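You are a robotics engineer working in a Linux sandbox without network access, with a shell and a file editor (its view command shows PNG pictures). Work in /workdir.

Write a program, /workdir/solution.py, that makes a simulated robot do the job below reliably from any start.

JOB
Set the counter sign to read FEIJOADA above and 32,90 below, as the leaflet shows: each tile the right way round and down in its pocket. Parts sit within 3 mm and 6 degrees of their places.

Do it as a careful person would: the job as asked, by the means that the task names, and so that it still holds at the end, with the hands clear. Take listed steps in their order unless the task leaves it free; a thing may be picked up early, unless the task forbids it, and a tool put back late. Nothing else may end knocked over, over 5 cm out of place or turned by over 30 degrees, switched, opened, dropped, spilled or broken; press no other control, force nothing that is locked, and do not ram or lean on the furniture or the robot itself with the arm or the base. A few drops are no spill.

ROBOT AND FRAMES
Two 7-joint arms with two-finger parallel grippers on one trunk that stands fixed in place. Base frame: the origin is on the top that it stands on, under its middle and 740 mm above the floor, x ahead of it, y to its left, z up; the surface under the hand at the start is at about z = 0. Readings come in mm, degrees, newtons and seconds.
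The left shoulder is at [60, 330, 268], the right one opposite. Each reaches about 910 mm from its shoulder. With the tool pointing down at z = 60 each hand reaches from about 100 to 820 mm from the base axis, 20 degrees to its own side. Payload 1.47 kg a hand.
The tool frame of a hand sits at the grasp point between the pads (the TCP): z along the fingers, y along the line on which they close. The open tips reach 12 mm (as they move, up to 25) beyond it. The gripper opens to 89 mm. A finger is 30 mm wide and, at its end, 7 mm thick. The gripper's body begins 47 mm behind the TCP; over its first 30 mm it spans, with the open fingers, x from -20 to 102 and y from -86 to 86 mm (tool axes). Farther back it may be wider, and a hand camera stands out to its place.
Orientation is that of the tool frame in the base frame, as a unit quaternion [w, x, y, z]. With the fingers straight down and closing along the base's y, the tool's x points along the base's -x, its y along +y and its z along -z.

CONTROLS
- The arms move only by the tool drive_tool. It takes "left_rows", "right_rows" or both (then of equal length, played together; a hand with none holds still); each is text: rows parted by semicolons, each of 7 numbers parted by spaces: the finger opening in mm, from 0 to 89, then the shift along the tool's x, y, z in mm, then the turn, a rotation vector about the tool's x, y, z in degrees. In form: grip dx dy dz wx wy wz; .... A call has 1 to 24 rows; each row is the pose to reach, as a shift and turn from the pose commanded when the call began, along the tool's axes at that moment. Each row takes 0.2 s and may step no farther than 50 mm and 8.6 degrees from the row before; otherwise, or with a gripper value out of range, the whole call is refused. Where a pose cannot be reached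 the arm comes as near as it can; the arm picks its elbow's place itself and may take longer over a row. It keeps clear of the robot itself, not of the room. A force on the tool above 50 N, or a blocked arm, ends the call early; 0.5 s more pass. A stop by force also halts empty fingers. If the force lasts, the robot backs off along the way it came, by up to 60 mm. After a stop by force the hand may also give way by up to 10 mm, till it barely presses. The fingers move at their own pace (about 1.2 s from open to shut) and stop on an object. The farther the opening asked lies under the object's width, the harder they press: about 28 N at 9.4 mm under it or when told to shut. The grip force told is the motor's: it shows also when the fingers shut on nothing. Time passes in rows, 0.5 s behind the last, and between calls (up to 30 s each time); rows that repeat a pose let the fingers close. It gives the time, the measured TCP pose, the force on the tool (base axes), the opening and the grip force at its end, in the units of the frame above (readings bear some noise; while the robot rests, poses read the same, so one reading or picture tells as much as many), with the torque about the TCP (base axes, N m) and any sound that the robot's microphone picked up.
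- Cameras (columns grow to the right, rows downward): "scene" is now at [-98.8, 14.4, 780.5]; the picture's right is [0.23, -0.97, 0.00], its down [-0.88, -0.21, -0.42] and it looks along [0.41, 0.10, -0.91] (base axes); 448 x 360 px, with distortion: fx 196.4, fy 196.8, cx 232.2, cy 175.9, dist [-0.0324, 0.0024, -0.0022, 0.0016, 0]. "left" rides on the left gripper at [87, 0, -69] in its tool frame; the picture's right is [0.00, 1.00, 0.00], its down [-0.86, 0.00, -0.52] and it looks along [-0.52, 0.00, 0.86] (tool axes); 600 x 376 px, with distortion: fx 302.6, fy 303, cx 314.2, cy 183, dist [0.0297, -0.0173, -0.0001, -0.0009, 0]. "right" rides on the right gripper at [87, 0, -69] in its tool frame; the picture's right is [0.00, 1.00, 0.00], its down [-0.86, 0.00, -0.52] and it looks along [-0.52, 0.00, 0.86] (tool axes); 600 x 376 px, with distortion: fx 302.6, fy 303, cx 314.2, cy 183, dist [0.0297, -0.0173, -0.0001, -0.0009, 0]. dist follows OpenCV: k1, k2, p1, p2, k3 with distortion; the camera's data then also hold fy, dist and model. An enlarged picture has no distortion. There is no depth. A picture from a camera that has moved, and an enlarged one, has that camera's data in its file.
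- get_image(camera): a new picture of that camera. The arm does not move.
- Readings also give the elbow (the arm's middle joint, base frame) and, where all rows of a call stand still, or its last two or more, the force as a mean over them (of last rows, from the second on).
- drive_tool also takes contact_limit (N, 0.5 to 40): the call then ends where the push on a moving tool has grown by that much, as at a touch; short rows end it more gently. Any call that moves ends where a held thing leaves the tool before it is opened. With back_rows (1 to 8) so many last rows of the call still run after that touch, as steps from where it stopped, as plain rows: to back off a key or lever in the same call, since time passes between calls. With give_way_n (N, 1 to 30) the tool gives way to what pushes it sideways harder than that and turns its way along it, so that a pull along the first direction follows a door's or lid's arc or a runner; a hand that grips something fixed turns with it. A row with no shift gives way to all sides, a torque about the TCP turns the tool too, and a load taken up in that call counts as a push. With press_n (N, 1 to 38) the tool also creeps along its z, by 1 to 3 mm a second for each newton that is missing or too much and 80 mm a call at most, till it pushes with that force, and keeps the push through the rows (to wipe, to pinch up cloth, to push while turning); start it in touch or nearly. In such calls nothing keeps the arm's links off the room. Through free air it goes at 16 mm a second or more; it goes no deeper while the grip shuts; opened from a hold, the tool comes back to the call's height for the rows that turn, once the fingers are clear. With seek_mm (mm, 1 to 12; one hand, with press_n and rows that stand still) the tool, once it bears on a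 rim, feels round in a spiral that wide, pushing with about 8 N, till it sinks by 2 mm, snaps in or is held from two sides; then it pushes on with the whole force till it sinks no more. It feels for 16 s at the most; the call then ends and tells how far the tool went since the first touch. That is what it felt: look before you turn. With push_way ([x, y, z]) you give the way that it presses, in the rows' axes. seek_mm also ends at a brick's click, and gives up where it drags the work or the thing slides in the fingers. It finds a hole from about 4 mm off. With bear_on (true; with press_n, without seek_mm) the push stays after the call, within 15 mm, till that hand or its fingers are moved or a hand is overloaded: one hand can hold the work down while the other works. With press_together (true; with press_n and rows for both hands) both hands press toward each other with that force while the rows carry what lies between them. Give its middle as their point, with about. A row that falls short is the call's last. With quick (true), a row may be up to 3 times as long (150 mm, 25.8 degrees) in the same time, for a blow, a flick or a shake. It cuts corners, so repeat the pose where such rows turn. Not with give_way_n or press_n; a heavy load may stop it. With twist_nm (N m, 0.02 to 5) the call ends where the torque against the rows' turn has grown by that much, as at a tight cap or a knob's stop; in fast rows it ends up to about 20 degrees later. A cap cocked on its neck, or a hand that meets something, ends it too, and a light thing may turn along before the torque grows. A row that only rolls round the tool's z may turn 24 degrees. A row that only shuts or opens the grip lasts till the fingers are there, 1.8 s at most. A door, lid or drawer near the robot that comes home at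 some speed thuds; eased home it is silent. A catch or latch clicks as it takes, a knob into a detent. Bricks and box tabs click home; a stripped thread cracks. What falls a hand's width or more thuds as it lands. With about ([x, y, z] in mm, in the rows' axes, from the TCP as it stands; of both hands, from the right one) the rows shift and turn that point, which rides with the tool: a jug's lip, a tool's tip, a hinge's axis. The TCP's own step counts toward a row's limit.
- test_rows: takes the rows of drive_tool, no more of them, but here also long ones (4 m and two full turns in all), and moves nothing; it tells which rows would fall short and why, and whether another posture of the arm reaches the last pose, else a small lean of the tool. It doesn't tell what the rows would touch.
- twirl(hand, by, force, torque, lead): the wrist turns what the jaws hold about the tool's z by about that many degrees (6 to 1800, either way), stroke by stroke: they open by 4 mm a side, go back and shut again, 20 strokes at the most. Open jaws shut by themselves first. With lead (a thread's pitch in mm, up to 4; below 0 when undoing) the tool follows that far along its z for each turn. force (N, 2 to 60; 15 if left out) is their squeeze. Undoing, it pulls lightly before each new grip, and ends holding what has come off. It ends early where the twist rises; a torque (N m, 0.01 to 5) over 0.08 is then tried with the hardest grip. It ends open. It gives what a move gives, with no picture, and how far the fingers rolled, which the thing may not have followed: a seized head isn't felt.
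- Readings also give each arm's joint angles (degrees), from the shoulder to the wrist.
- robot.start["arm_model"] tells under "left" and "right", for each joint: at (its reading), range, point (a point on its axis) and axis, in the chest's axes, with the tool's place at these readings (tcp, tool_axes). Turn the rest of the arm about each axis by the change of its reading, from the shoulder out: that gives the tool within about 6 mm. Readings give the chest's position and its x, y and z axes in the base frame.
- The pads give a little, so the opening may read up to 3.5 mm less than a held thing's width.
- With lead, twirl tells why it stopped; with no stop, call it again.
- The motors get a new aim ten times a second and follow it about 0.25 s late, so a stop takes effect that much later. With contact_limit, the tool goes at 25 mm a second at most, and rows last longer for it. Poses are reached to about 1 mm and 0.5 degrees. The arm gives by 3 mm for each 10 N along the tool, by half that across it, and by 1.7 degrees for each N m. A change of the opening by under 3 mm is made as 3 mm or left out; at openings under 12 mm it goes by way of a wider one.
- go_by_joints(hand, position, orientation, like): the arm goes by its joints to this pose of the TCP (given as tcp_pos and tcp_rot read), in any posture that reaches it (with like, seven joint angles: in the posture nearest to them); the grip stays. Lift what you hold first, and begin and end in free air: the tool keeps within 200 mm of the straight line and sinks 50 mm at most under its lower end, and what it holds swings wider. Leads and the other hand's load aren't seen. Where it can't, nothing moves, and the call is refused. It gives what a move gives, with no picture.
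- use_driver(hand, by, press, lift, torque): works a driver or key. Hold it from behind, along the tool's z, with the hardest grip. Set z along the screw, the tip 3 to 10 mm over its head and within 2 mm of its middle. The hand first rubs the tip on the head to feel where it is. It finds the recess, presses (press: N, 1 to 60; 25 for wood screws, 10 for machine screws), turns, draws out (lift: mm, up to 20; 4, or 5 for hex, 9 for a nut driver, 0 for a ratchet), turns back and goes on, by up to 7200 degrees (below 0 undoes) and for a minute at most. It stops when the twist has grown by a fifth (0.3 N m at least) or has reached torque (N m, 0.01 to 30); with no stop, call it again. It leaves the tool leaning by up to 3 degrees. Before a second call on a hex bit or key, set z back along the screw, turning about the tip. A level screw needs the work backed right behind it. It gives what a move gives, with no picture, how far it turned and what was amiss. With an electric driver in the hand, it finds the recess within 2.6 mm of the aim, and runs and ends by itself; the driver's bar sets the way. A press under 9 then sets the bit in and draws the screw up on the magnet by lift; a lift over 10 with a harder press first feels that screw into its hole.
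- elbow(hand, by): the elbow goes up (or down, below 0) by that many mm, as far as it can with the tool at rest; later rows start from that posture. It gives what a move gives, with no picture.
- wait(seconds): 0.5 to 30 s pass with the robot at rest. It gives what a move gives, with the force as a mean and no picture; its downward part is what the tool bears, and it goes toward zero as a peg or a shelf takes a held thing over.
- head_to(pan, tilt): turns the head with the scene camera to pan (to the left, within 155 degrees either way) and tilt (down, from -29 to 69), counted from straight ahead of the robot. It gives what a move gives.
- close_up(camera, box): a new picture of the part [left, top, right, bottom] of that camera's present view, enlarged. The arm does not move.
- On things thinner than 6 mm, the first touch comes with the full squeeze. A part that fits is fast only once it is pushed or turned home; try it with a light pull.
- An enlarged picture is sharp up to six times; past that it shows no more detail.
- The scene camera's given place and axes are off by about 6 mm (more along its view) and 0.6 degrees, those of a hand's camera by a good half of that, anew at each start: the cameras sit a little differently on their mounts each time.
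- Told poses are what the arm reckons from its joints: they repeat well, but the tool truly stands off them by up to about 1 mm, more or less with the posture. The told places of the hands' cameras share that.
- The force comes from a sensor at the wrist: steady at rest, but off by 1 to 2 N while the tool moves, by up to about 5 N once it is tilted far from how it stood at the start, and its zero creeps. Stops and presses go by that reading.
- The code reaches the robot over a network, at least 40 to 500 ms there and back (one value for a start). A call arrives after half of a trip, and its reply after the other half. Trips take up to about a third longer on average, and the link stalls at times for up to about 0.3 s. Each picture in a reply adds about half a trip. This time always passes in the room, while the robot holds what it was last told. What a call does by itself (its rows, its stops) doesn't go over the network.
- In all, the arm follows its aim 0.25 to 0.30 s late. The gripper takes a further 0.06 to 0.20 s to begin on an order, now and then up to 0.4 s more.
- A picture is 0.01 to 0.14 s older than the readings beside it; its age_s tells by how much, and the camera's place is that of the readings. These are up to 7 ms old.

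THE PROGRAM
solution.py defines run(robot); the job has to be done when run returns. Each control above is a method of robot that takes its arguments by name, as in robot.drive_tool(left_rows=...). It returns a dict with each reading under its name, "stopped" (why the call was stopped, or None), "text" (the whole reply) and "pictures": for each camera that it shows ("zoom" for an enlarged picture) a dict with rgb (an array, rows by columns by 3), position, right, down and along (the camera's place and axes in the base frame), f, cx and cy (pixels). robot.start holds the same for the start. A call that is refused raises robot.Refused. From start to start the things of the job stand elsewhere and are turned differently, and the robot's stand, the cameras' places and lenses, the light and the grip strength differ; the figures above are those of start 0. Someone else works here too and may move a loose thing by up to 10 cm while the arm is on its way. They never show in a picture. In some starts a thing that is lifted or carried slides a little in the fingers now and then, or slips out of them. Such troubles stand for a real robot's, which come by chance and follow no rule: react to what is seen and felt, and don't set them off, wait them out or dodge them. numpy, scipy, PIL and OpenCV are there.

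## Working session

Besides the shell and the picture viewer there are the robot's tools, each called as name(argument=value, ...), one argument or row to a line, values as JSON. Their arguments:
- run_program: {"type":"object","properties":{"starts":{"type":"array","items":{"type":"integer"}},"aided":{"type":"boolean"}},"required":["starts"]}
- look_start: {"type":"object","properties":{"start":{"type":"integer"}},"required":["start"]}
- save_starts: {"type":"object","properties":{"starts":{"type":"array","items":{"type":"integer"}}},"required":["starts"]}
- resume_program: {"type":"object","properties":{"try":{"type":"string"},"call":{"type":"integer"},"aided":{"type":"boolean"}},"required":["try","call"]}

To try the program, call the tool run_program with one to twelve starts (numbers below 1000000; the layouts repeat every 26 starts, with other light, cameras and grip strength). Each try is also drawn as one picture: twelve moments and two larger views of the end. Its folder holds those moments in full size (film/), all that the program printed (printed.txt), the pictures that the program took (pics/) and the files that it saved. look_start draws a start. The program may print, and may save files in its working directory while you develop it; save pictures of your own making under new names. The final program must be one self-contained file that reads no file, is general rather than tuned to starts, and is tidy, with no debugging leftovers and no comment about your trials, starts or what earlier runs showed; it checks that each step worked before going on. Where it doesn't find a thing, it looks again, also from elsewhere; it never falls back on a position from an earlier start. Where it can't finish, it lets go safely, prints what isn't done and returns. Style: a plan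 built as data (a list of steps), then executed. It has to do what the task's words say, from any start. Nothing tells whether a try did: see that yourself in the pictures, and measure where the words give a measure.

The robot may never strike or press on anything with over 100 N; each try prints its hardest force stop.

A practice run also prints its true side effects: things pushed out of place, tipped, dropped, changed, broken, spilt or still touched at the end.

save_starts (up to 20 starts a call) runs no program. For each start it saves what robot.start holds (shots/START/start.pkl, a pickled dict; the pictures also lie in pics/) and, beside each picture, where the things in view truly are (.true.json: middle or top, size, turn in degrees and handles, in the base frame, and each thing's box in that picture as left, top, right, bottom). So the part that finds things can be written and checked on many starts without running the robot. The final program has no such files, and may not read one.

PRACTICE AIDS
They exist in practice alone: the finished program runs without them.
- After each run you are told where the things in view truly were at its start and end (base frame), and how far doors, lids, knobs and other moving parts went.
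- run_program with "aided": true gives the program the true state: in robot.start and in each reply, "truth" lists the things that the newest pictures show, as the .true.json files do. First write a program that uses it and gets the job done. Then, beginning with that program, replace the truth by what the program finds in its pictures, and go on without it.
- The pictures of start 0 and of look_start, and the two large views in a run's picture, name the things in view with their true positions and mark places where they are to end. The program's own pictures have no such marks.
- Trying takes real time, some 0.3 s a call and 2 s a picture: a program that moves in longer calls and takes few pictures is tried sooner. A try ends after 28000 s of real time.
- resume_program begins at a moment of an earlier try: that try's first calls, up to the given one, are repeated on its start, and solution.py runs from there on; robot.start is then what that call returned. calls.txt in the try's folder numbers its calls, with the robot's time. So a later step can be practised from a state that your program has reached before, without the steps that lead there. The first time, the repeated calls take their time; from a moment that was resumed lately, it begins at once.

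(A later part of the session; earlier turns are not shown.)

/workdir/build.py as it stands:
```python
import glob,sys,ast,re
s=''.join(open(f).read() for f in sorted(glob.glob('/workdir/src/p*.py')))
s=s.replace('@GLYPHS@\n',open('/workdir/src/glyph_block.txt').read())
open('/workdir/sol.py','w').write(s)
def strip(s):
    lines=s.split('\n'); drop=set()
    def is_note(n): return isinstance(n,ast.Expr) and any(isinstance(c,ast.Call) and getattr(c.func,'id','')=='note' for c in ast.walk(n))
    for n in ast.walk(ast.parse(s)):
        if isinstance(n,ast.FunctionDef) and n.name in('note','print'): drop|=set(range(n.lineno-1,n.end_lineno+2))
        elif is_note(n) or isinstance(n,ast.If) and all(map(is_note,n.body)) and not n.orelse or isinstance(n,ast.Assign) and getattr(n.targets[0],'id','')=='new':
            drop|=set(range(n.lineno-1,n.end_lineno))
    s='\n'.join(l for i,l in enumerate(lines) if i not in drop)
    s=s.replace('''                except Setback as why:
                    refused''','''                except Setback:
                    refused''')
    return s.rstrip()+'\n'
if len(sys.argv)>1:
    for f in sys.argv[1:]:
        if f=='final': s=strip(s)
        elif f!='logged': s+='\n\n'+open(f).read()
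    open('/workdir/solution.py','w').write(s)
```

View /workdir/runs/030_start53/film.png

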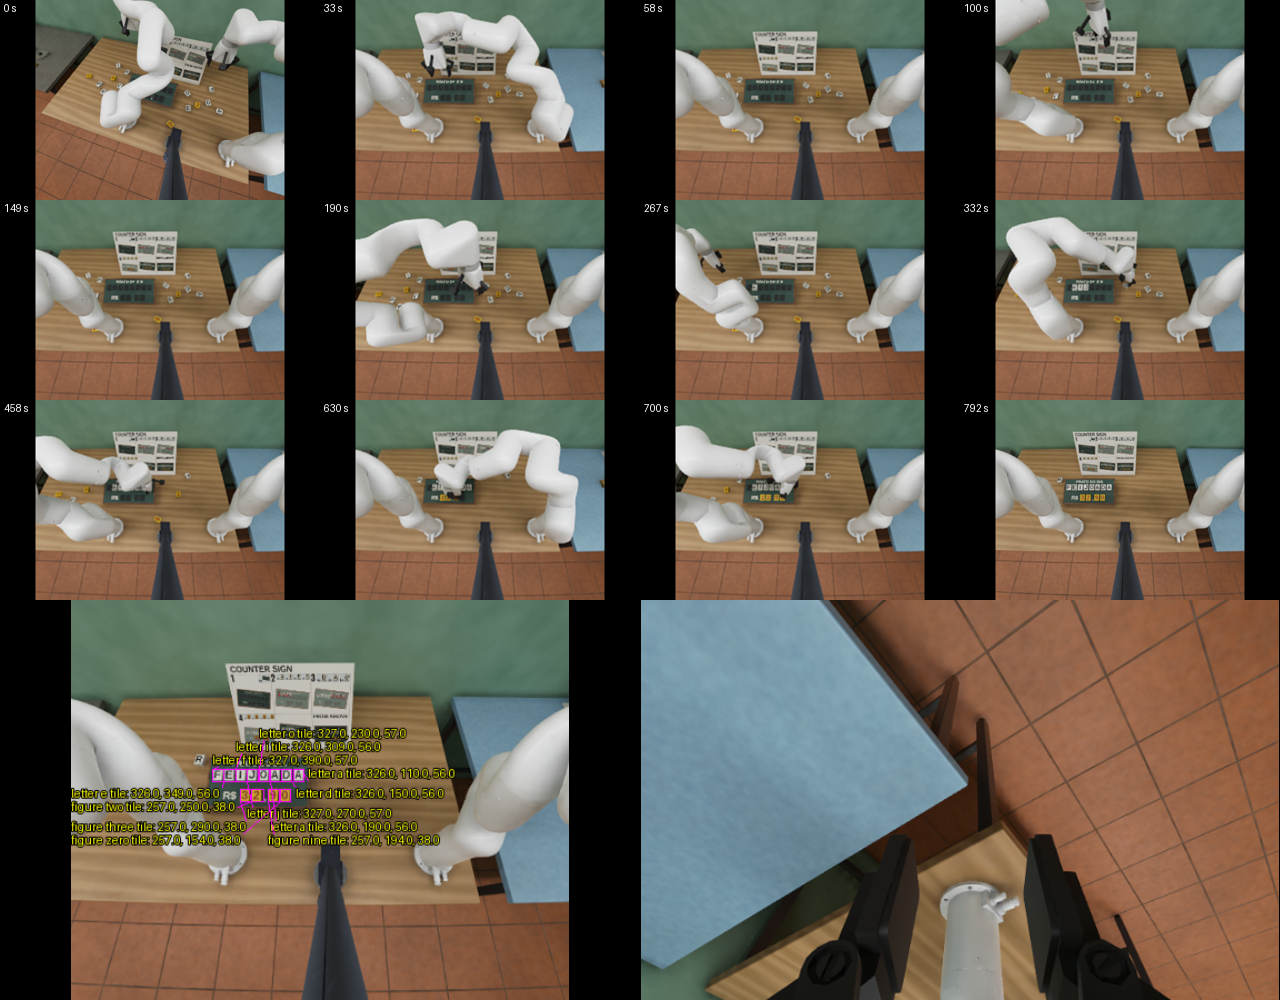

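```bash
cd /workdir && cat src/p4_plan* | head -420
```

```text
# ------------------------------------------------------------------------------ planning

PARKED = np.array([-125.0, -10, 0, 105, 0, 85, 0])
LEAST_ROOM, GOOD_ROOM = 7.0, 19.0       # between the parts of the robot itself


@dataclass(eq=False)
class Grasp:
    """A way to hold a tile: the tool's pose in the tile's axes."""
    pose: np.ndarray
    width: float
    opening: float
    cost: float = 0.0
    seats: bool = True      # it is fit for setting the tile into a pocket
    rest: np.ndarray = field(default_factory=lambda: shift(z=TILE[2]))      # how it is laid down

    @property
    def load(self):
        return inv(self.pose)


def leaning(heading, lean, corner, width):
    """The tool's pose that puts the lower corners of its finger tips over a point of a tile."""
    return (turn(Z, heading) @ shift(*corner) @ turn(X, 180) @ turn(Y, lean)
            @ shift(16 if lean >= 0 else -16, 0, -tip_reach(width)))


def plain_grasps(pose):
    """The grasps from above for a tile that lies this side up, best first: upright, in the middle
    and with the fingers well apart. Each leaves the tile's lower part free for the pocket."""
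    (top, size), grasps = top_of(pose), []
    rest = shift(z=size[2]) @ inv(top)
    for side, lean, back, gap, depth in itertools.product(
            range(4), (0, 15, -15, 30, -28, 45, 60), (0, 7, 13), (14, 8), (10.2, 7)):
        width, way = size[1 - side % 2], 1 if lean >= 0 else -1
        tool = top @ leaning(90 * side, lean, (lean / 3 - way * (16 + back), 0, -depth), width)
        cost = (abs(lean) * (2 - way) + lean ** 2 / 60 + 4 * back + 5 * (14 - gap)
                + 150 * (depth < 8) + 30 * (side % 2))
        grasps.append(Grasp(tool, width, width + gap, cost, is_face_up(pose), rest))
    return sorted(grasps, key=lambda grasp: grasp.cost)


def turning_grasps(pose):
    """The grasps that lay a tumbled tile down a quarter turn nearer to face up. The hand leans
    to the side that is to come up, and leans over to the other side to let go."""
    (top, size), grasps = top_of(pose), []
    for side, lean, gap in itertools.product(range(4 if size[2] == TILE[2] else 1),
                                             (30, 36, 24), (14, 8)):
        depth, width, height = size[[side % 2, 1 - side % 2, 2]]
        middle = top @ turn(Z, 90 * side) @ shift(z=-height / 2)
        corner = (4 + 32 * np.cos(np.radians(lean)) - depth / 2, 0, 4 - height / 2)
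        grasps.append(Grasp(middle @ leaning(0, -lean, corner, width), width, width + gap,
                            3 * abs(lean - 30) + 5 * (14 - gap) + 30 * (side % 2), False,
                            shift(z=depth / 2) @ turn(Y, -90) @ inv(middle)))
    return sorted(grasps, key=lambda grasp: grasp.cost)


TOUCHES = [Grasp(leaning(heading, lean, (0, 0, 0), 0), 0, 0)
           for lean in (20, 40, 58) for heading in range(0, 360, 30)]


def approach(tool, up):
    """The tool's poses on its way in: hovering, close above and at the work."""
    close = shift(*(30 * up)) @ tool
    return [close @ shift(z=-45), close, tool]


def legs(postures):
    """The moves from each posture to the next, with the long ones cut into pieces."""
    cuts = [np.linspace(a, b, int(abs(b - a).max() / 150) + 2)
            for a, b in zip(postures, postures[1:])]
    return [cut[k:k + 2] for cut in cuts for k in range(len(cut) - 1)]


@dataclass
class Reach:
    """A hand's way in to a tile's pose, and the posture that it starts from."""
    hand: str
    grasp: Grasp
    target: np.ndarray
    posture: np.ndarray
    strain: float

    @property
    def poses(self):
        return approach(self.target @ self.grasp.pose, upward(self.target))


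class Planner:
    """Finds grasps, postures and ways that keep clear of everything."""

    def __init__(self, arms, scene):
        self.arms, self.scene, self.grasps = arms, scene, plain_grasps(np.eye(4))
        self.barred = []            # hands and tool poses that turned out not to work

    def other_parts(self, hand, posture=PARKED):
        """The balls of the trunk, and of the other arm in a posture."""
        other = next(arm for name, arm in self.arms.items() if name != hand)
        return np.vstack([TRUNK] + [part[0] for part in other.balls(posture[None], hand_balls(89))])

    def clearance(self, hand, postures, balls, others, but=None):
        """For each posture, the least room to the things and to the robot itself."""
        upper, fore, held = self.arms[hand].balls(postures, balls)
        things = self.scene.clearance(np.hstack([fore, held]), but)
        far = others[norm(others[:, :2] - self.arms[hand].points[0, :2], axis=1) > 120]
        held[:, balls[:, 0] > 80, 3] -= 10      # the camera may come nearer than the rest
        links = np.min([room_between(held, upper), room_between(fore, others),
                        room_between(upper, far), room_between(fore[:, 5:], upper[:, :4])], 0)
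        return things, np.minimum(room_between(held, others), links - 6)

    def posture_for(self, hand, poses, balls, but=None, room=1.0):
        """The best posture at the first pose from which the hand can go on through the rest,
        and its strain; or None."""
        arm, others, held = self.arms[hand], self.other_parts(hand), carried(np.array(poses), balls)
        if self.scene.clearance(held, but).min() < room or room_between(held, others).min() < 0:
            return None
        postures, costs, tight = arm.seeds(poses[-1]), 0, 0
        for number, pose in enumerate(poses[::-1]):
            solved, good = arm.solve(pose, postures)
            if number:
                good &= abs(solved - postures).max(1) < 45
            things, own = self.clearance(hand, solved, balls, others, but)
            good &= (things > room) & (own > LEAST_ROOM)
            if not good.any():
                return None
            postures, costs = solved[good], (costs + arm.strain(solved) / len(poses))[good]
            tight = np.maximum(tight, GOOD_ROOM - own)[good]
        costs += 50 * tight
        return postures[costs.argmin()], costs.min()

    def bar(self, reach):
        self.barred.append((reach.hand, reach.poses[-1]))

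    def allows(self, hand, tool):
        return not any(hand == name and np.less(apart(tool, pose), (15, 12)).all()
                       for name, pose in self.barred)

    def reach(self, hand, grasp, target, opening, but=None):
        """The way in to take or leave a tile at a target pose, or None."""
        poses = approach(target @ grasp.pose, upward(target))
        load = carried(np.array(poses[:2]), tile_balls(grasp.load))
        if self.scene.clearance(load, but).min() < 0 or not self.allows(hand, poses[-1]):
            return None
        balls = np.vstack([hand_balls(opening), hand_balls(grasp.width)])
        found = self.posture_for(hand, poses, balls, but)
        return found and Reach(hand, grasp, target, *found)

    def to_pocket(self, hand, grasp, pocket, but=None):
        """The way in to a pocket for a tile held with this grasp, or None."""
        angles = (0, 180) if TEXT[pocket] in EITHER_WAY_UP else (0,)
        reaches = (self.reach(hand, grasp, self.scene.face @ seat(pocket) @ turn(Z, angle),
                              grasp.width + 8, but) for angle in angles if grasp.seats)
        return min(filter(None, reaches), key=lambda reach: reach.strain, default=None)

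    @staticmethod
    def spares_sign(grasp):
        """Whether the fingers stay above the sign when the tile goes down into a pocket."""
        tips = apply(grasp.pose, grid([-15, 15], [0], [tip_reach(grasp.width)]))
        return tips[:, 2].min() > POCKET[2] - TILE[2] - 0.5

    def shows(self, reach):
        """Whether the hand's camera has a free view of a tile from where a reach begins."""
        eye = (reach.poses[0] @ CAMERA)[:3, 3]
        corners = apply(reach.target, grid([-13, 13], [-17, 17], [0]))
        return not (self.scene.hides(eye, corners) | shaded(eye, corners, TRUNK)).any()

    def to_tile(self, tile, pocket, busy, limit=np.inf):
        """The cheapest way in to take a tile: for its pocket, or for a stop on the table."""
        if is_face_up(tile.pose):
            options = [(grasp, stop, 200 * stop) for stop in (False, True) for grasp in self.grasps]
        else:
            options = ([(grasp, True, 0) for grasp in turning_grasps(tile.pose)]
                       + [(grasp, True, 200) for grasp in plain_grasps(tile.pose)])
        best = None
        for (grasp, stop, detour), hand in itertools.product(options, SIDES):
            cost = grasp.cost + detour + 10 * (hand != busy)
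            take = cost < limit and self.reach(hand, grasp, tile.pose, grasp.opening, tile)
            if take and cost + 0.3 * take.strain < limit and self.shows(take):
                leave = (self.to_stop(hand, grasp, tile.place, pocket, tile) if stop
                         else self.to_pocket(hand, grasp, pocket, tile))
                if leave and cost + 0.3 * (take.strain + leave.strain) < limit:
                    best, limit = take, cost + 0.3 * (take.strain + leave.strain)
        return best

    def to_drag(self, tile):
        """The way in to press the shut fingers on a tile that lies on the table, and the shift
        that draws it into the open; or None."""
        steps = np.array([apply(turn(Z, angle), length * X)
                          for angle in range(0, 360, 20) for length in (60, 110)])
        place = np.r_[tile.place[:2], TILE[2]]
        fall = 0 if tile.place[2] < TILE[2] + 3 else tile.place[2] - 4      # should it topple
        costs = self.crowding(place + steps, tile) / 2
        best, limit = None, np.inf if self.scene.fixtures()[0].distance(place) > 0 else 0
        for cost, step in sorted(zip(costs, steps), key=lambda pair: pair[0])[:12]:
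            rooms = self.room_at(np.linspace(place, place + step, 12), tile)
            if cost + 60 >= limit or rooms.min() < min(rooms[0] - 1, 26):
                continue
            spot = shift(*(tile.place + 8 * step / norm(step)))
            for touch, hand in itertools.product(TOUCHES, SIDES):
                tool = spot @ touch.pose
                sunk = shift(z=-fall) @ tool
                poses = approach(tool, Z) + [sunk] + approach(shift(*step) @ sunk, Z)[::-1]
                found = self.posture_for(hand, poses, hand_balls(0), tile)
                if found and cost + found[1] < limit and self.allows(hand, tool):
                    best, limit = (Reach(hand, touch, spot, *found), step), cost + found[1]
        return best

    def room_at(self, places, but=None):
        """How far each place on the table is from the things and from the robot."""
        return np.min([block.distance(places) for block in self.scene.blocks(but)[1:]]
                      + [room_between(np.c_[places, 0 * places[:, 0]][:, None], TRUNK)], 0)

    def crowding(self, places, but=None):
        """How ill each place suits a tile: best is one seen to be free, and away from the arms."""
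        room = self.room_at(places, but)
        unseen = norm(places[:, None] - self.scene.unseen, axis=2).min(1, initial=np.inf)
        feet = np.min([norm(places - arm.points[0] * [1, 1, 0], axis=1)
                       for arm in self.arms.values()], 0)
        costs = (8 * np.maximum(90 - room, 0) + 4 * np.maximum(300 - feet, 0)
                 + 500 * (unseen < 45))
        return np.where((room > 45) & (places[:, 0] > 20), costs, np.inf)

    def free_places(self, near, but=None):
        """Places on the table to lay a tile, best first."""
        sign = self.scene.face[:3, 3]
        places = grid(np.arange(130, 541, 40), sign[1] + span(480, 40), [TILE[2]])
        costs = (self.crowding(places, but) + norm(places - near, axis=1)
                 + norm(places - sign, axis=1))
        return places[[k for k in np.argsort(costs) if costs[k] < np.inf]]

    def to_stop(self, hand, grasp, near, pocket=None, but=None):
        """The way to lay a held tile on the table where it can be taken again for its pocket."""
        if is_face_up(grasp.rest):
            takers = (pair for pair in itertools.product(self.grasps, SIDES)
                      if pocket is None or self.to_pocket(pair[1], pair[0], pocket, but))
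        else:
            takers = itertools.product(turning_grasps(grasp.rest), SIDES)
        takers = list(itertools.islice(takers, 6))
        for place, angle in itertools.product(self.free_places(near, but)[:24], range(0, 360, 45)):
            target = on_table([*place[:2], angle]) @ grasp.rest
            reach = self.reach(hand, grasp, target, grasp.opening, but)
            again = (self.reach(name, taker, target, taker.opening + 10, but)
                     for taker, name in takers)
            if reach and (pocket is None or any(way and way.strain < 150 for way in again)):
                return reach
        return None

    def view(self, hand, point, heading, distances):
        """A posture in which a hand's camera looks down on a point, or None."""
        arm, others = self.arms[hand], self.other_parts(hand)
        if heading is None:
            x, y, _ = arm.points[0] - point
            heading = np.degrees(np.arctan2(y, x))
        options = grid(span(150, 30), (-10, 10, -30, 30), distances)
        costs = abs(options[:, 0]) + 1.5 * abs(options[:, 1] + 5) + 0.3 * options[:, 2]
        for swing, tilt, distance in options[np.argsort(costs)]:
            eye = (shift(*point) @ turn(Z, heading + swing) @ turn(X, 180) @ turn(Y, tilt)
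                   @ turn(Z, 90) @ shift(z=-distance))
            if not (self.scene.hides(eye[:3, 3], point[None])
                    | shaded(eye[:3, 3], point[None], others)):
                found = self.posture_for(hand, [eye @ inv(CAMERA)], hand_balls(89), room=25)
                if found and found[1] < 80:
                    return found[0]
        return None

    def stations(self, hand, ends):
        """Postures to pass through: near both ends, all round the shoulder, and with the upper
        arm upright, where a twisted arm can unwind without moving the hand."""
        arm, stations = self.arms[hand], []
        for end, (x, y, up, back) in itertools.product(ends, (
                (0, 0, 60, 0), (0, 0, 140, 0), (0, 0, 260, 0), (0, 0, 30, 60), (0, 0, 90, 130),
                (110, 0, 70, 0), (-110, 0, 70, 0), (0, 110, 70, 0), (0, -110, 70, 0))):
            solved, good = arm.solve(shift(x, y, up) @ arm.tool(end) @ shift(z=-back), [end])
            stations += list(solved[good])
        for bearing, (pitch, bend), end in itertools.product(
                (-125, -70, -20, 30, 65), ((-10, 105), (-35, 135)), ends):
            stations.append([bearing, pitch, 0, bend, 0, 180 - bend - pitch, end[6]])
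        for end, part, bend in itertools.product(ends, (1, 0.66, 0.33, 0), (85, 110)):
            if abs(end[2]) > arm.high[2]:
                first = part * end[0] + (1 - part) * np.clip(end[0] + end[2], -125, 0)
                stations.append([first, 0, part * end[2], bend, 0, 180 - bend, end[6]])
        return stations

    def way(self, hand, first, last, balls, other, refused=()):
        """Clear, straight moves of the joints that lead from the first posture to the last."""
        arm, others = self.arms[hand], self.other_parts(hand, other)
        stations = np.array([first, last] + self.stations(hand, [first, last]))
        things, own = self.clearance(hand, stations[:2], balls, others)

        def clear(a, b):
            if any(abs(leg - bad).max() < 12 for leg in legs(stations[[a, b]]) for bad in refused):
                return False
            count = int(abs(stations[a] - stations[b]).max() / 2) + 3
            postures = np.linspace(stations[a], stations[b], count)
            path = (arm.links(postures)[6] @ arm.rest)[:, :3, 3]
            if (norm(path - np.linspace(path[0], path[-1], count), axis=1).max() > 170
                    or path[:, 2].min() < min(path[0, 2], path[-1, 2]) - 25):
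                return False
            ends = [k for k in (a, b) if k < 2]
            rooms = self.clearance(hand, postures, balls, others)
            return (rooms[0].min() > min([25, *(things[ends] - 2)])
                    and rooms[1].min() > min([GOOD_ROOM + 8, *(own[ends] - 3)]))

        queue, done = [(0.0, 0.0, [0])], set()
        while queue:
            _, cost, path = heapq.heappop(queue)
            here = path[-1]
            if here in done or (here and not clear(*path[-2:])):
                continue
            if here == 1:
                return legs(stations[path])
            done.add(here)
            weights = [1, 1, 0.7, 0.7, 0.4, 0.4, 0.3]
            steps = norm((stations - stations[here]) * weights, axis=1) + 25
            rests = norm((stations - last) * weights, axis=1)
            for k in set(range(len(stations))) - done:
                heapq.heappush(queue, (cost + steps[k] + rests[k], cost + steps[k], path + [k]))
        return None
```

```bash
cd /workdir && cat src/p6_job*
```

```text
# ------------------------------------------------------------------------------ the job

SHOVE = (120, 120, 45)      # how far the sign may have been moved and turned between two looks
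EFFORTS = ((330, 0), (np.inf, 0), (np.inf, 3), (np.inf, 7))     # a grasp's cost limit, and slack


def note(*words):
    open("log.txt", "a").write(" ".join(map(str, words)) + "\n")


def print(*words):
    note(*words)
    str(words[0]).startswith(("Not done", "All")) and __import__("builtins").print(*words)


class Job:
    """The steps of the job. Each one tells whether its aim was seen to be reached."""

    def __init__(self, robot):
        self.body, self.scene, self.reader = Body(robot), Scene(), Reader()
        self.arms = {hand: Arm(robot.start, hand) for hand in SIDES}
        self.planner = Planner(self.arms, self.scene)
        self.busy = "left"          # the hand in use; the other one is parked
        self.held = None            # the tile in that hand, and its grasp
        self.hint = None            # where a tile was last lost
        self.located = False        # the whole sign was seen since a tile was last lowered
        self.cramped = set()        # the pockets whose tiles had no easy grasp
        self.inspected = set()      # the pockets seen to be right since a tile was last touched

    # Getting about.

    def balls(self, hand):
        load = self.held[1].load if self.held and hand == self.busy else None
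        return hand_balls(self.body.gap(hand), load)

    def check_hold(self):
        if self.held and self.body.gap(self.busy) < self.held[1].width - 4:
            glyph, self.held = self.held[0].glyph, None
            self.lose(self.body.pose(self.busy)[:3, 3])
            note("   SLIP", self.body.pose(self.busy)[:3].round(2).tolist(), self.body.reading["clock"])
            raise Setback(f"the {glyph} slipped out of the fingers")

    def drive(self, poses, **options):
        """Take the busy hand straight through the poses; tells why it was stopped, or None."""
        stopped = self.body.drive(self.busy, poses, **options)
        self.check_hold()
        return stopped

    def lose(self, place):
        self.hint = place
        self.scene.forget_view()

    def forget(self, tile):
        self.scene.remove(tile)
        self.lose(tile.place)

    def move(self, hand, goal):
        """Take an arm to a posture by a clear way."""
        body, arm, refused = self.body, self.arms[hand], []
        other = body.posture(next(name for name in SIDES if name != hand))
        while len(refused) < 4:
            if abs(body.posture(hand) - goal).max() < 1.5:
                return
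            way = self.planner.way(hand, body.posture(hand), goal, self.balls(hand), other, refused)
            if way is None:
                break
            for before, posture in way:
                try:
                    stopped = body.swing(hand, posture, arm.tool(posture))
                except Setback as why:
                    note("   move:", str(why)[:50], before.round(), posture.round())
                    refused.append(np.array([before, posture]))
                    break
                self.check_hold()
                if stopped:
                    note("   STOP:", stopped, before.round(), posture.round(), body.posture(hand))
                    body.swing(hand, before, arm.tool(before))
                    raise Setback(f"the {hand} arm was stopped on its way: {stopped}")
            else:
                return
        raise Setback(f"the {hand} arm found no clear way")

    def travel(self, hand, posture):
        """Take an arm to a posture, with the other arm parked."""
        if hand != self.busy:
            self.move(self.busy, PARKED)
            self.busy = hand
        self.move(hand, posture)

    def hover(self, reach):
        """Go to where a reach begins, and make sure that the arm can follow it."""
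        held = self.held
        try:
            self.travel(reach.hand, reach.posture)
            if not self.body.can_drive(reach.hand, reach.poses[1:]):
                note("   ", self.body.reading["text"][:130])
                raise Setback("the arm can't go in this way")
        except Setback:
            if self.held is held:
                self.planner.bar(reach)
            raise

    def go_in(self, reach):
        """Go down a reach as far as it is free; tells how far the tool stays off its end."""
        _, close, end = reach.poses
        self.inspected.clear()
        if not self.drive([close], contact_limit=8):
            self.drive([end], contact_limit=8)
        note("   in", bool(self.body.reading["stopped"]), as_six(inv(end) @ self.body.pose(reach.hand)).round(1))
        return apart(end, self.body.pose(reach.hand))[0]

    def back_out(self, up):
        self.drive(approach(self.body.aims[self.busy], up)[1::-1])

    # Looking.

    def tiles_in(self, picture, wanted=None):
        """The loose tiles that a picture shows on the table and on the sign. A wanted one that is
        not among them is looked for more closely, then as a leaning and as a tumbled one."""
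        scene, reader, eye, found = self.scene, self.reader, picture.pose[:3, 3], []

        def is_new(point):
            return scene.is_vacant(point) and all(norm(point - tile.place) > 22 for tile in found)

        def on_view(point):
            return is_new(point) and scene.on_view(eye, point[None])[0]

        def on_sign(point):
            return is_new(point) and (abs(apply(inv(scene.face), point)[:2]) < SIGN_HALF).all()

        def add(tile):
            if tile and is_new(tile.place):
                found.append(tile)

        def read(plane, spots, spread, is_open):
            for spot in filter(is_open, spots):
                add(reader.read(picture, shift(*(spot - plane[:3, 3])) @ plane, spread))

        def lacking():
            return wanted and all(tile.glyph != wanted for tile in found)

        for tile in scene.tiles_with(wanted):
            if tile.place[2] > TILE[2] + 3 and is_face_up(tile.pose):
                add(reader.read(picture, tile.pose, LOOSE))
        grounds = shift(*eye[:2]), scene.face @ shift(z=-POCKET[2] / 2)
        table, sign = (ground @ shift(z=TILE[2]) for ground in grounds)
        low, high = reader.spots(picture, table, 420), reader.spots(picture, sign, 200)
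        read(table, low, FLAT, on_view)
        read(sign, np.vstack([high, scene.seats]), LOOSE, on_sign)
        if lacking():
            read(table, reader.lookalikes(picture, wanted, table, 420), FLAT, on_view)
            read(sign, reader.lookalikes(picture, wanted, sign, 200), LOOSE, on_sign)
        for spot in itertools.chain(filter(on_view, low), filter(on_sign, high)):
            if lacking():
                add(reader.propped(picture, wanted, spot))
        if lacking():
            add(reader.tumbled(picture, wanted, grounds[0], 420, on_view)
                or reader.tumbled(picture, wanted, grounds[1], 200, on_sign))
        return found

    def take_in(self, picture, wanted=None):
        """Note the loose tiles that a picture shows, and which part of the table it shows."""
        scene, eye, hand = self.scene, picture.pose[:3, 3], picture.camera
        found = self.tiles_in(picture, wanted)
        new = [(t.glyph, *t.place.round().tolist(), float(round(t.pose[2, 2], 1))) for t in found if not any(
            o.glyph == t.glyph and norm(o.place - t.place) < 5 for o in scene.tiles)]
        new and note("   saw", new)
        for tile in found:
            near = [old for old in scene.tiles if norm(old.place - tile.place) < 22]
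            if all(tile.sharpness > min(0.8 * old.sharpness, 1.0) for old in near):
                scene.tiles = [old for old in scene.tiles if old not in near and (
                    old.glyph != tile.glyph or TEXT.count(tile.glyph) > 1)] + [tile]
        fingers = carried(self.body.pose(hand)[None], self.balls(hand))[0]
        shading = np.vstack([self.planner.other_parts(hand),
                             fingers[norm(fingers[:, :3] - eye, axis=1) > 70]])
        points = scene.unseen
        scene.unseen = points[~picture.shows(points, 38) | scene.hides(eye, points)
                              | shaded(eye, points, shading)
                              | (norm(points - eye, axis=1) > min(480, 1.7 * eye[2]))]
        return found

    def look_down(self, point, heading=None, hands=None, distances=(290, 380)):
        """A picture of a point from above, by the first hand that can take one, or None."""
        hands = hands or sorted(SIDES, key=lambda name: name != self.busy)
        for hand in hands[:1] if self.held else hands:
            posture = self.planner.view(hand, point, heading, distances)
            if posture is not None:
                try:
                    self.travel(hand, posture)
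                except Setback as why:
                    print(why)
                    continue
                if not self.held:
                    self.body.grip(hand, max(self.body.orders[hand], 40))
                return self.body.picture(hand)
        return None

    def find(self, glyph):
        """A loose tile with this character. Till one shows, the table is searched, and then
        once more from other sides."""
        scene = self.scene
        for heading in (None, 150):
            while len(scene.unseen) and not scene.tiles_with(glyph):
                near = scene.face[:3, 3] if self.hint is None else self.hint
                points = scene.unseen
                weights = np.exp(-norm(points - near, axis=1) / (130 if self.hint is None else 60))
                point = points[np.argmax((norm(points[:, None] - points, axis=2) < 130) @ weights)]
                picture = self.look_down(point, heading)
                note("   search", glyph, point.round(), len(points), bool(picture))
                if picture:
                    self.take_in(picture, glyph)
                scene.unseen = scene.unseen[norm(scene.unseen - point, axis=1) > 70]
                for tile in scene.tiles_with(glyph):
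                    if not is_face_up(tile.pose):
                        self.look_closer(tile)
            if scene.tiles_with(glyph):
                self.hint = None
                return scene.tiles_with(glyph)[0]
            scene.forget_view()
        raise Impasse(f"no tile {glyph} is to be seen")

    def look_closer(self, tile):
        """Replace a tile that was seen from afar with what shows there from close by; tells
        whether there was such a look."""
        picture = tile.sharpness < 1.2 and self.look_down(tile.place, distances=(190, 230))
        if picture:
            self.scene.remove(tile)
            self.take_in(picture, tile.glyph)
        return bool(picture)

    def check_face(self, picture, tile):
        """Make sure that a tile on edge has its face to the camera, if it is thought to."""
        if picture.facing(tile.pose) > 0.3 and not self.reader.shows_face(
                picture, tile.glyph, tile.pose):
            if not tile.sharpness:
                self.forget(tile)
            tile.pose, tile.sharpness = about_face(tile.pose), 0.0
            raise Setback("the tile's face is not on this side")

    def look_again(self, picture, tile, reach):
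        """The tile as the hand that hovers over it sees it, if it is still about there."""
        found = self.take_in(picture, tile.glyph)
        angles = (0, 180) if tile.glyph in EITHER_WAY_UP else (0,)
        for seen, angle in itertools.product(found, angles):
            pose = seen.pose @ turn(Z, angle)
            if seen.glyph == tile.glyph and np.less(apart(pose, tile.pose), (20, 12)).all():
                seen.pose = pose
                return seen
        if tile in self.scene.tiles:
            self.forget(tile)
            self.planner.bar(reach)
        raise Setback("the tile was not where it had been seen")

    def measure_sign(self, picture):
        """The sign's face as a picture shows it, or None where it is not near its known place."""
        scene = self.scene
        here, elsewhere = (find_sign(picture, scene.sign, halves, scene.seated)[1]
                           for halves in ((0, 0, 0), (40, 64, 9)))
        if here < max(elsewhere - 0.1, 0.25):
            note("   sign gone", here, elsewhere, scene.sign)
            return None
        face, marks = fit_sign(picture, scene.face, set(range(len(POCKETS))) - scene.seated,
                               (1.5, 1.5, 0.4, 0.05, 0.05, 0.4))
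        note("   sign", as_six(inv(scene.face) @ face).round(2)[[0, 1, 2, 5]], len(marks))
        if len(marks) < 8:
            return None
        scene.face = on_table(place_of(face @ inv(FACE))) @ FACE
        return face

    def locate_sign(self):
        """Look at the whole sign, in case it was moved."""
        scene = self.scene
        for heading in (180, 120, 240):
            picture = self.look_down(scene.face[:3, 3], heading)
            place, score = (find_sign(picture, scene.sign, SHOVE, scene.seated) if picture
                            else (None, 0))
            note("   locate", place, scene.sign, score)
            if score > 0.6:
                if (abs(place - scene.sign) > (3, 3, 1.5)).any():
                    scene.face = on_table(place) @ FACE
                self.measure_sign(picture)
                self.located = True
                return
        raise Setback("the sign is not to be seen")

    def measure_grasp(self, picture):
        """Find how the tile truly lies in the fingers; tells whether it shows there."""
        tile, grasp = self.held
        tool = self.body.pose(self.busy)
        pads, pose = tool @ shift(z=20), tool @ grasp.load
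        slides = nudge(grid(span(12, 2), [0], span(12, 2), [0], span(36, 6), [0]))
        poses = pads @ slides @ inv(pads) @ pose
        scores = self.reader.scores(picture, tile.glyph, poses)[:, 0]
        clamped = abs(grasp.pose[:2, 1]) > 0.7
        fits = [self.reader.fit(picture, tile.glyph, guess, np.r_[
                    np.where(clamped, 0.5, 2), 1.5, np.where(clamped, roll, 0.2), 0.2])
                for guess, roll in ((pose, 0.7), (poses[scores.argmax()], 6))]
        scores = [self.reader.score(picture, tile.glyph, fit) for fit in fits]
        fit = fits[int(scores[1] > scores[0] + 0.02)]
        note("   held", tile.glyph, as_six(inv(pose) @ fit).round(2), np.round(scores, 2),
             round(grasp.pose[0, 0], 2))
        if max(scores) > 0.75:
            self.held = tile, replace(grasp, pose=inv(fit) @ tool)
        return max(scores) > 0.75

    def is_seated(self, picture, pocket):
        """Whether a picture from close by shows the right tile level and down in a pocket."""
        glyph, place = TEXT[pocket], self.scene.face @ seat(pocket)
        if picture.sharpness(place[:3, 3]) < 1.2:
            return False
        poses = place @ on_table(grid(span(6, 1.5), span(6, 1.5), [0]))
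        guess = poses[self.reader.scores(picture, glyph, poses).argmax()]
        pose = self.reader.fit(picture, glyph, guess, (3, 3, 2, 3, 3, 6))
        six, score = as_six(inv(place) @ pose), self.reader.score(picture, glyph, pose)
        note("   seated", glyph, six.round(1), round(score, 2))
        return score > 0.75 and norm(six[:2]) < 7 and six[2] < 1.5 and norm(six[3:]) < 5

    # Handling a tile.

    def fetch(self, pocket):
        """Find the tile for a pocket and take it. One in a tight spot is drawn out instead, or
        else looked at from close by, or else gone for with less room to spare."""
        scene, planner, tile = self.scene, self.planner, self.find(TEXT[pocket])
        for limit, slack in EFFORTS[1:] if pocket in self.cramped else EFFORTS:
            if slack and self.look_closer(tile):
                return None
            scene.slack = slack
            reach = planner.to_tile(tile, pocket, self.busy, limit)
            if reach:
                return self.take(tile, pocket, reach)
            self.cramped.add(pocket)
            drag = planner.to_drag(tile)
            if drag:
                return self.drag(tile, *drag)
        scene.remove(tile)
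        self.hint = None
        raise Impasse(f"the {tile.glyph} is out of reach")

    def take(self, tile, pocket, reach):
        """Go to a tile, look at it again, grip it and lift it."""
        body, planner, hand, grasp = self.body, self.planner, reach.hand, reach.grasp
        note("  take", tile.glyph, hand, tile.place.round(), "cost", round(grasp.cost), grasp.width,
             round(reach.strain), reach.posture.round())
        self.hover(reach)
        body.grip(hand, grasp.opening)
        picture = body.picture(hand)
        if self.is_seated(picture, pocket):
            self.scene.fill(pocket)
            return
        if is_face_up(tile.pose):
            tile = self.look_again(picture, tile, reach)
        else:
            self.check_face(picture, tile)
        reach = planner.reach(hand, grasp, tile.pose, grasp.opening, tile)
        if reach is None:
            raise Setback("the tile needs another grasp")
        off = self.go_in(reach)
        if off < 3:
            body.grip(hand, grasp.width - 12)
        if off < 3 and abs(body.gap(hand) - grasp.width) < 3.5:
            self.scene.remove(tile)
            self.held = tile, grasp
        else:
            body.grip(hand, grasp.opening)
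        self.back_out(upward(tile.pose))
        if not self.held:
            planner.bar(reach)
            self.forget(tile)
            raise Setback("the fingers did not get hold of the tile")

    def drag(self, tile, reach, step):
        """Press the shut fingers on a tile and draw it over the table."""
        body, hand = self.body, reach.hand
        note("  drag", tile.glyph, hand, tile.place.round(), step.round(), round(reach.strain), reach.posture.round())
        body.grip(hand, 0)
        self.hover(reach)
        self.planner.bar(reach)
        touch = reach.poses[-1]
        felt = self.go_in(reach) < 12 and self.drive([shift(z=-8) @ touch], stride=1,
                                                     contact_limit=4)
        if felt:
            self.drive([shift(*step) @ body.aims[hand]], stride=7, press_n=7,
                       push_way=(touch[:3, :3].T @ -Z).tolist())
            note("   drawn", body.reading["stopped"], (body.pose(hand) - touch)[:3, 3].round(1))
        tile.pose = shift(*(body.pose(hand) - touch)[:2, 3]) @ tile.pose
        tile.sharpness = 0.0
        self.back_out(Z)
        if not felt:
            self.forget(tile)
            raise Setback("the tile was not felt where it had been seen")
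        self.look_closer(tile)

    def let_go(self, opening, up):
        self.held = None
        self.body.grip(self.busy, opening)
        self.back_out(up)

    def lay_down(self, pocket=None):
        """Put the held tile on a free part of the table."""
        hand, (tile, grasp) = self.busy, self.held
        near = self.body.pose(hand)[:3, 3]
        reach = (self.planner.to_stop(hand, grasp, near, pocket)
                 or self.planner.to_stop(hand, grasp, near))
        if reach is None:
            raise Impasse("there is no free place on the table")
        note("  lay", reach.target[:3, 3].round(), reach.posture.round())
        self.hover(reach)
        known = self.measure_grasp(self.body.picture(hand))
        reach.grasp = self.held[1]
        if self.go_in(reach) > (8 if known else 16):
            self.scene.tiles.append(Tile("?", reach.target))
            self.back_out(Z)
            raise Setback("something lies where the tile was to go")
        self.scene.tiles.append(Tile(tile.glyph, reach.target))
        self.let_go(grasp.opening, Z)

    def lower(self, tool, face):
        """Lower the held tile till the tool is at its pose; tells whether it got there. Where it
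        stops on the pocket's bevelled rim, its height tells how far off it is, and it is tried
        again where the pocket most likely lies."""
        axes = face[:3, :3]

        def at(*offset):
            return shift(*(axes @ offset)) @ tool

        self.inspected.clear()
        if self.drive([at(0, 0, 30), at(0, 0, 12)], stride=8, contact_limit=6):
            return False
        offsets, lifts = grid(span(4.5, 0.25), span(4.5, 0.25)), span(2, 0.25)[:, None]
        odds = np.exp(-lifts ** 2) / (1 + (offsets ** 2).sum(1))
        for _ in range(14):
            aim = offsets[odds.sum(0).argmax()]
            self.drive([at(*aim, 11)])
            self.drive([at(*aim, -0.5)], stride=2, contact_limit=5)
            *place, height = (self.body.pose(self.busy)[:3, 3] - tool[:3, 3]) @ axes
            note("   down", aim.round(1), np.round(place, 1), round(height, 1))
            if not 2 < height < POCKET[2] + 2.3:
                return height <= 2
            off = abs(offsets - place).max(1)
            rim = np.minimum(3.4 + 0.85 * off, 5.6) + lifts
            odds *= np.exp(-((rim - height) / 0.6) ** 2) + 0.03
            odds *= np.clip(np.minimum(off, abs(offsets - aim).max(1)) / 0.8, 0.3, 1)
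        return False

    def insert(self, pocket, reach):
        """Measure tile and pocket in one picture, lower the tile in, let go and look."""
        body, scene, hand = self.body, self.scene, self.busy
        note("  insert", round(reach.strain), reach.posture.round())
        self.hover(reach)
        picture, within = body.picture(hand), inv(scene.face) @ reach.target
        if not (self.measure_grasp(picture) and self.planner.spares_sign(self.held[1])):
            self.held = self.held[0], replace(self.held[1], seats=False)
            raise Setback("the tile does not lie well in the fingers")
        grasp, face = self.held[1], self.measure_sign(picture)
        if face is None and not self.located:
            self.locate_sign()
            raise Setback("the pocket was not where it had been seen")
        face, self.located = scene.face if face is None else face, False
        up, tool = face[:3, 2], face @ within @ grasp.pose
        if not self.lower(tool, face):
            self.back_out(up)
            self.locate_sign()
            raise Setback("the tile did not go down into its pocket")
        self.let_go(grasp.width + 8, up)
        picture = body.picture(hand)
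        if not self.is_seated(picture, pocket):
            self.lose(tool[:3, 3])
            self.take_in(picture, TEXT[pocket])
            raise Setback("the tile does not sit in its pocket")
        scene.fill(pocket)

    # The steps.

    def clear_view(self):
        """Lift both hands above everything, and swing them out of the head camera's way: the
        more twisted arm last, as it needs more room."""
        for hand in SIDES:
            pose = self.body.pose(hand)
            x, _, z = pose[:3, 3]
            self.body.drive(hand, [shift(min(400 - x, 0), 0, max(380 - z, 0)) @ pose], stride=40)
        for hand in sorted(SIDES, key=lambda name: abs(self.body.posture(name)[2]) > 70):
            self.move(hand, PARKED)
        return True

    def survey(self):
        """Find the sign, the leaflet and the wall with the head camera."""
        for pan in (0, 25, -25):
            self.body.call("head_to", pan=pan, tilt=65)
            picture = self.body.picture("scene")
            sign, score = find_sign(picture, (320, 0, -90), (220, 520, 45))
            if score > 0.6:
                leaflet, _ = find_leaflet(picture, sign)
                self.scene.face, self.scene.leaflet = on_table(sign) @ FACE, on_table(leaflet)
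                self.scene.wall = find_wall(picture, leaflet)
                self.scene.forget_view()
                return True
        return False

    def calibrate(self, hand):
        """Look at the sign from three sides to learn how a hand's camera truly sits."""
        scene, views = self.scene, []
        for heading in (90, 180, 270):
            picture = self.look_down(scene.face[:3, 3], heading, [hand])
            if picture:
                sign, _ = find_sign(picture, scene.sign, SHOVE)
                _, marks = fit_sign(picture, on_table(sign) @ FACE, range(len(POCKETS)),
                                    (6, 6, 6, 1, 1, 1))
                if len(marks) > 60:
                    views.append((picture, marks))
                    found = sign
        if len(views) < 2:
            return False
        sign, mount, misfit = fit_mount(views, found)
        note("calibrated", hand, sign.round(2), mount.round(2), [len(m) for _, m in views], round(misfit, 2))
        if misfit > 1.5:
            return False
        error = np.r_[(sign - scene.sign)[:2], 0]
        if norm(error) < 25:        # the head camera was off by this much
            scene.leaflet, scene.wall = shift(*error) @ scene.leaflet, scene.wall + error[0]
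        scene.face, self.body.mounts[hand] = on_table(sign) @ FACE, mount
        for picture, _ in views:
            self.take_in(Picture(picture.data, hand, mount))
        return True

    def set_tile(self, pocket):
        """Bring the right tile one stage nearer to sitting in a pocket."""
        if pocket in self.scene.seated:
            return True
        if self.held and self.held[0].glyph != TEXT[pocket]:
            self.lay_down()
        if not self.held:
            try:
                self.fetch(pocket)
            finally:
                self.scene.slack = 0.0
        if self.held:
            reach = self.planner.to_pocket(self.busy, self.held[1], pocket)
            if reach:
                self.insert(pocket, reach)
            else:
                self.lay_down(pocket)
        return pocket in self.scene.seated

    def inspect(self):
        """Look at every set tile from close by; one that is not down in its pocket counts as
        loose again."""
        scene = self.scene
        self.empty_hand()
        if scene.seated - self.inspected:
            self.locate_sign()
        for pocket in sorted(scene.seated, key=lambda k: abs(abs(POCKETS[k][0]) - 80)):
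            place, looked = (scene.face @ seat(pocket))[:3, 3], False
            for heading in (90, 270):
                picture = pocket not in self.inspected and self.look_down(
                    place, heading, distances=(190, 230))
                if picture:
                    note("  inspect", pocket, heading)
                    looked = True
                    self.inspected |= {k for k in scene.seated - self.inspected
                                       if self.is_seated(picture, k)}
            if looked and pocket not in self.inspected:
                scene.seated.remove(pocket)
                self.lose(place)
        return True

    def empty_hand(self):
        """Lay down what is still held."""
        if self.held:
            self.lay_down()
        return True

    def withdraw(self):
        """Take the hand away. A tile that found no free place is set on what lies below it."""
        if self.held:
            pose, opening = self.body.pose(self.busy), self.held[1].opening
            self.drive([shift(z=-pose[2, 3]) @ pose], stride=30, contact_limit=5)
            self.let_go(opening, Z)
        self.move(self.busy, PARKED)
        return True


@dataclass
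class Step:
    name: str
    action: callable
    arguments: tuple = ()
    tries: int = 3
    needed: bool = False        # the job can't go on without it
    always: bool = False        # it is carried out even where the job can't go on

    def carry_out(self):
        """Try till the action tells that it has worked; tells whether it did."""
        for _ in range(self.tries):
            try:
                if self.action(*self.arguments):
                    return True
            except (Setback, ValueError, IndexError, cv2.error) as why:
                print(f"{self.name}: {why}")
                isinstance(why, Setback) or note(__import__("traceback").format_exc())
            except Impasse as why:
                print(f"{self.name}: {why}")
                break
        return False


def make_plan(job):
    """The steps in their order. The later rounds only mend what an inspection finds amiss."""
    looking = [Step("clear the view", job.clear_view, needed=True),
               Step("find the sign", job.survey, needed=True)]
    looking += [Step(f"calibrate the {hand} camera", job.calibrate, (hand,))
                for hand in ("right", "left")]
    setting = [Step(f"set the {glyph}", job.set_tile, (pocket,), tries=20)
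               for pocket, glyph in enumerate(TEXT)]
    closing = [Step("empty the hand", job.empty_hand, always=True),
               Step("withdraw", job.withdraw, needed=True, always=True)]
    return looking + 3 * (setting + [Step("inspect the sign", job.inspect)]) + closing


def run(robot):
    job, halted = Job(robot), False
    for step in make_plan(job):
        if (step.always or not halted) and not step.carry_out() and step.needed:
            print(f"Not done: {step.name}.")
            halted = True
    missing = [glyph for pocket, glyph in enumerate(TEXT) if pocket not in job.scene.seated]
    print(f"Not done: {', '.join(missing)} not set." if missing else "All tiles are set.")
    note("END", job.body.reading["clock"])
```

```bash
cd /workdir && python3 build.py logged && head -70 runs/030_start53/calls.txt | cut -c1-170
```

```text
1 1.6 s drive_tool
2 3.2 s drive_tool
3 7.2 s go_by_joints
4 9.3 s go_by_joints
5 11.8 s go_by_joints
6 14.3 s go_by_joints
7 16.9 s go_by_joints
8 18.4 s head_to
9 19.8 s wait
10 20.1 s get_image
11 22.1 s go_by_joints
12 25.2 s go_by_joints
13 27.8 s go_by_joints
14 29.1 s wait
15 29.5 s get_image
16 32.8 s go_by_joints
17 34.1 s wait
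18 34.5 s get_image
19 38.6 s go_by_joints
20 42.2 s go_by_joints
21 43.6 s wait
22 44.0 s get_image
23 50.5 s go_by_joints
24 53.5 s go_by_joints
25 58.0 s go_by_joints
26 61.6 s go_by_joints
27 63.7 s go_by_joints
28 65.2 s wait
29 65.5 s get_image
30 69.8 s go_by_joints
31 73.7 s go_by_joints
32 75.1 s wait
33 75.4 s get_image
34 78.2 s go_by_joints
35 79.5 s wait
36 79.9 s get_image
37 89.5 s go_by_joints
38 93.0 s go_by_joints
39 94.3 s wait
40 94.7 s get_image
41 99.8 s go_by_joints
42 102.7 s go_by_joints
43 104.0 s wait
44 104.4 s get_image
45 109.5 s go_by_joints
46 111.0 s go_by_joints
47 112.4 s wait
48 112.8 s get_image
49 115.0 s go_by_joints
50 116.4 s wait
51 116.7 s get_image
52 120.9 s go_by_joints
53 124.8 s go_by_joints
54 127.9 s go_by_joints
55 131.0 s go_by_joints
56 132.4 s wait
57 132.7 s get_image
58 140.6 s go_by_joints
59 143.3 s go_by_joints
60 146.4 s go_by_joints
61 148.8 s go_by_joints
62 151.3 s go_by_joints
63 157.5 s go_by_joints
64 163.2 s go_by_joints
65 167.0 s go_by_joints
66 170.8 s go_by_joints
67 174.7 s go_by_joints
68 178.4 s go_by_joints
69 181.1 s go_by_joints
70 183.7 s go_by_joints
```

run_program(
  starts=[53],
)

```text
start 53: the program ran to its end; ended at 685 s after 372 calls; force stops 0; side effects: none; picture: runs/031_start53/film.png
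truly, at the start (base frame, mm): letter f tile middle [457.0, -174.0, 9.0], turned 110.0 degrees; letter e tile middle [255.0, -38.0, 9.0], turned -76.0 degrees; letter i tile middle [463.0, 603.0, 9.0], turned -57.0 degrees; letter j tile middle [282.0, 496.0, 9.0], turned 92.0 degrees; letter o tile middle [369.0, -8.0, 9.0], turned -37.0 degrees; letter a tile middle [200.0, 592.0, 9.0], turned 82.0 degrees; letter d tile middle [338.0, -165.0, 9.0], turned -69.0 degrees; letter a tile middle [294.0, -246.0, 9.0], turned 171.0 degrees; figure two tile middle [297.0, -94.0, 9.0], turned -92.0 degrees; figure nine tile middle [113.0, 49.0, 9.0], turned -29.0 degrees; figure zero tile middle [298.0, 783.0, 9.0], turned 15.0 degrees; letter r tile middle [420.0, 500.0, 9.0], turned -93.0 degrees; sign leaflet middle [566.0, 132.0, 133.0], turned -90.0 degrees; counter sign middle [306.0, 250.0, 36.0], turned -90.0 degrees; figure five tile middle [335.0, 580.0, 9.0], turned -83.0 degrees
truly, at the end (base frame, mm): letter f tile middle [326.0, 390.0, 57.0], turned -90.0 degrees; letter e tile middle [326.0, 350.0, 56.0], turned -90.0 degrees; letter i tile middle [327.0, 310.0, 57.0], turned 90.0 degrees; letter j tile middle [327.0, 270.0, 57.0], turned -90.0 degrees; letter o tile middle [326.0, 230.0, 56.0], turned -90.0 degrees; letter a tile middle [326.0, 190.0, 56.0], turned -90.0 degrees; letter d tile middle [326.0, 150.0, 57.0], turned -90.0 degrees; letter a tile middle [326.0, 110.0, 57.0], turned -90.0 degrees; figure three tile middle [257.0, 289.0, 38.0], turned -90.0 degrees; figure two tile middle [257.0, 250.0, 38.0], turned -90.0 degrees; figure nine tile middle [257.0, 194.0, 38.0], turned -90.0 degrees; figure zero tile middle [257.0, 154.0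, 38.0], turned 90.0 degrees
All tiles are set.
```

```bash
cd /workdir && head -60 runs/031_start53/log.txt | cut -c1-200; grep -c "no clear" runs/031_start53/log.txt
```

```text
   pic 19.5 scene
   pic 29.6 right
   pic 34.7 right
   pic 44.1 right
calibrated right [306.3  249.71 -90.25] [ 1.22  0.34  5.02  0.06  0.02 -0.01] [233, 240, 235] 0.44
   saw [('E', 253.0, -40.0, 18.0, 1.0), ('J', 282.0, 496.0, 18.0, 1.0), ('O', 368.0, -9.0, 18.0, 1.0), ('R', 421.0, 500.0, 18.0, 1.0)]
   saw [('9', 111.0, 49.0, 18.0, 1.0)]
   pic 66.0 left
   pic 76.1 left
   pic 80.8 left
calibrated left [306.05 250.09 -90.12] [-1.03 -2.97 -3.69 -0.16  0.26  0.05] [238, 240, 240] 0.36
   pic 96.3 left
   search F [150. 515.  18.] 822 True
   saw [('A', 199.0, 593.0, 18.0, 1.0), ('P', 250.0, 660.0, 18.0, 1.0), ('3', 50.0, 441.0, 18.0, 1.0)]
   pic 111.7 left
   search F [ 60. -25.  18.] 732 True
   pic 126.5 left
   search F [ 300. -145.   18.] 683 True
   saw [('A', 294.0, -246.0, 18.0, 1.0), ('2', 297.0, -94.0, 18.0, 1.0), ('D', 338.0, -165.0, 18.0, 1.0), ('F', 457.0, -174.0, 18.0, 1.0)]
  take F left [ 457. -174.   18.] cost 0 42.0 0 [ 52.  40.  -0.  79.   0.  60. -19.]
   pic 136.4 left
   in False [-0.4 -0.2  0.7 -0.2 -0.1 -0. ]
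  insert 94 [ 13. -68. -37. 175. -39.  57. 101.]
   pic 152.9 left
   held F [ 0.09 -0.21  0.24 -0.01  0.04 -0.03] [0.92 0.92] -1.0
   sign [-0.32 -0.26 -0.04 -0.01] 115
   down [0. 0.] [0.3 0.1] -0.0
   pic 165.2 left
   seated F [-0.3 -0.  -1.  -0.5 -0.5  0.2] 0.98
  take E left [255. -38.  18.] cost 0 42.0 0 [ 62.   1.  -0. 138.   0.  41. -14.]
   pic 172.3 left
   in False [-0.3 -0.6  0.4 -0.2  0.1 -0.1]
  insert 98 [ 23. -71. -35. 176. -41.  60. -67.]
   pic 186.0 left
   held E [ 0.02 -0.35  0.26  0.02  0.19  0.01] [0.87 0.87] 1.0
   sign [ 0.45 -0.02 -0.04 -0.03] 78
   down [0. 0.] [-0.  -0.1] -0.6
   pic 198.6 left
   seated E [-0.6 -0.3 -1.3  0.1  0.5 -0.4] 0.98
   pic 206.8 left
   search I [600. 485.  18.] 568 True
   pic 210.7 left
   search I [390. 635.  18.] 496 True
   saw [('5', 334.0, 580.0, 18.0, 1.0), ('I', 462.0, 603.0, 18.0, 1.0), ('0', 297.0, 784.0, 18.0, 1.0)]
  take I left [462. 603.  18.] cost 0 42.0 0 [-34.  12.  -0. 123.   0.  45.  88.]
   pic 217.7 left
   in False [ 0.1  0.4  0.2  0.1 -0.1  0.1]
set the I: the fingers did not get hold of the tile
   pic 232.4 left
   search I [450. 610.  18.] 1061 True
   saw [('I', 438.0, 654.0, 18.0, 1.0)]
  take I left [438. 654.  18.] cost 0 42.0 0 [-41.  14.  -0. 120.   0.  45.  88.]
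   pic 237.8 left
   in False [ 0.4  0.3  0.3  0.   0.  -0.1]
  insert 98 [ 35. -71. -34. 176. -43.  61. -55.]
   pic 252.3 left
   held I [-0.38 -0.24  0.2  -0.03  0.18 -0.02] [0.88 0.89] 1.0
   sign [ 0.11 -0.13  0.   -0.  ] 92
   down [0. 0.] [-0.   0.8] -0.2
   pic 264.6 left
0
```

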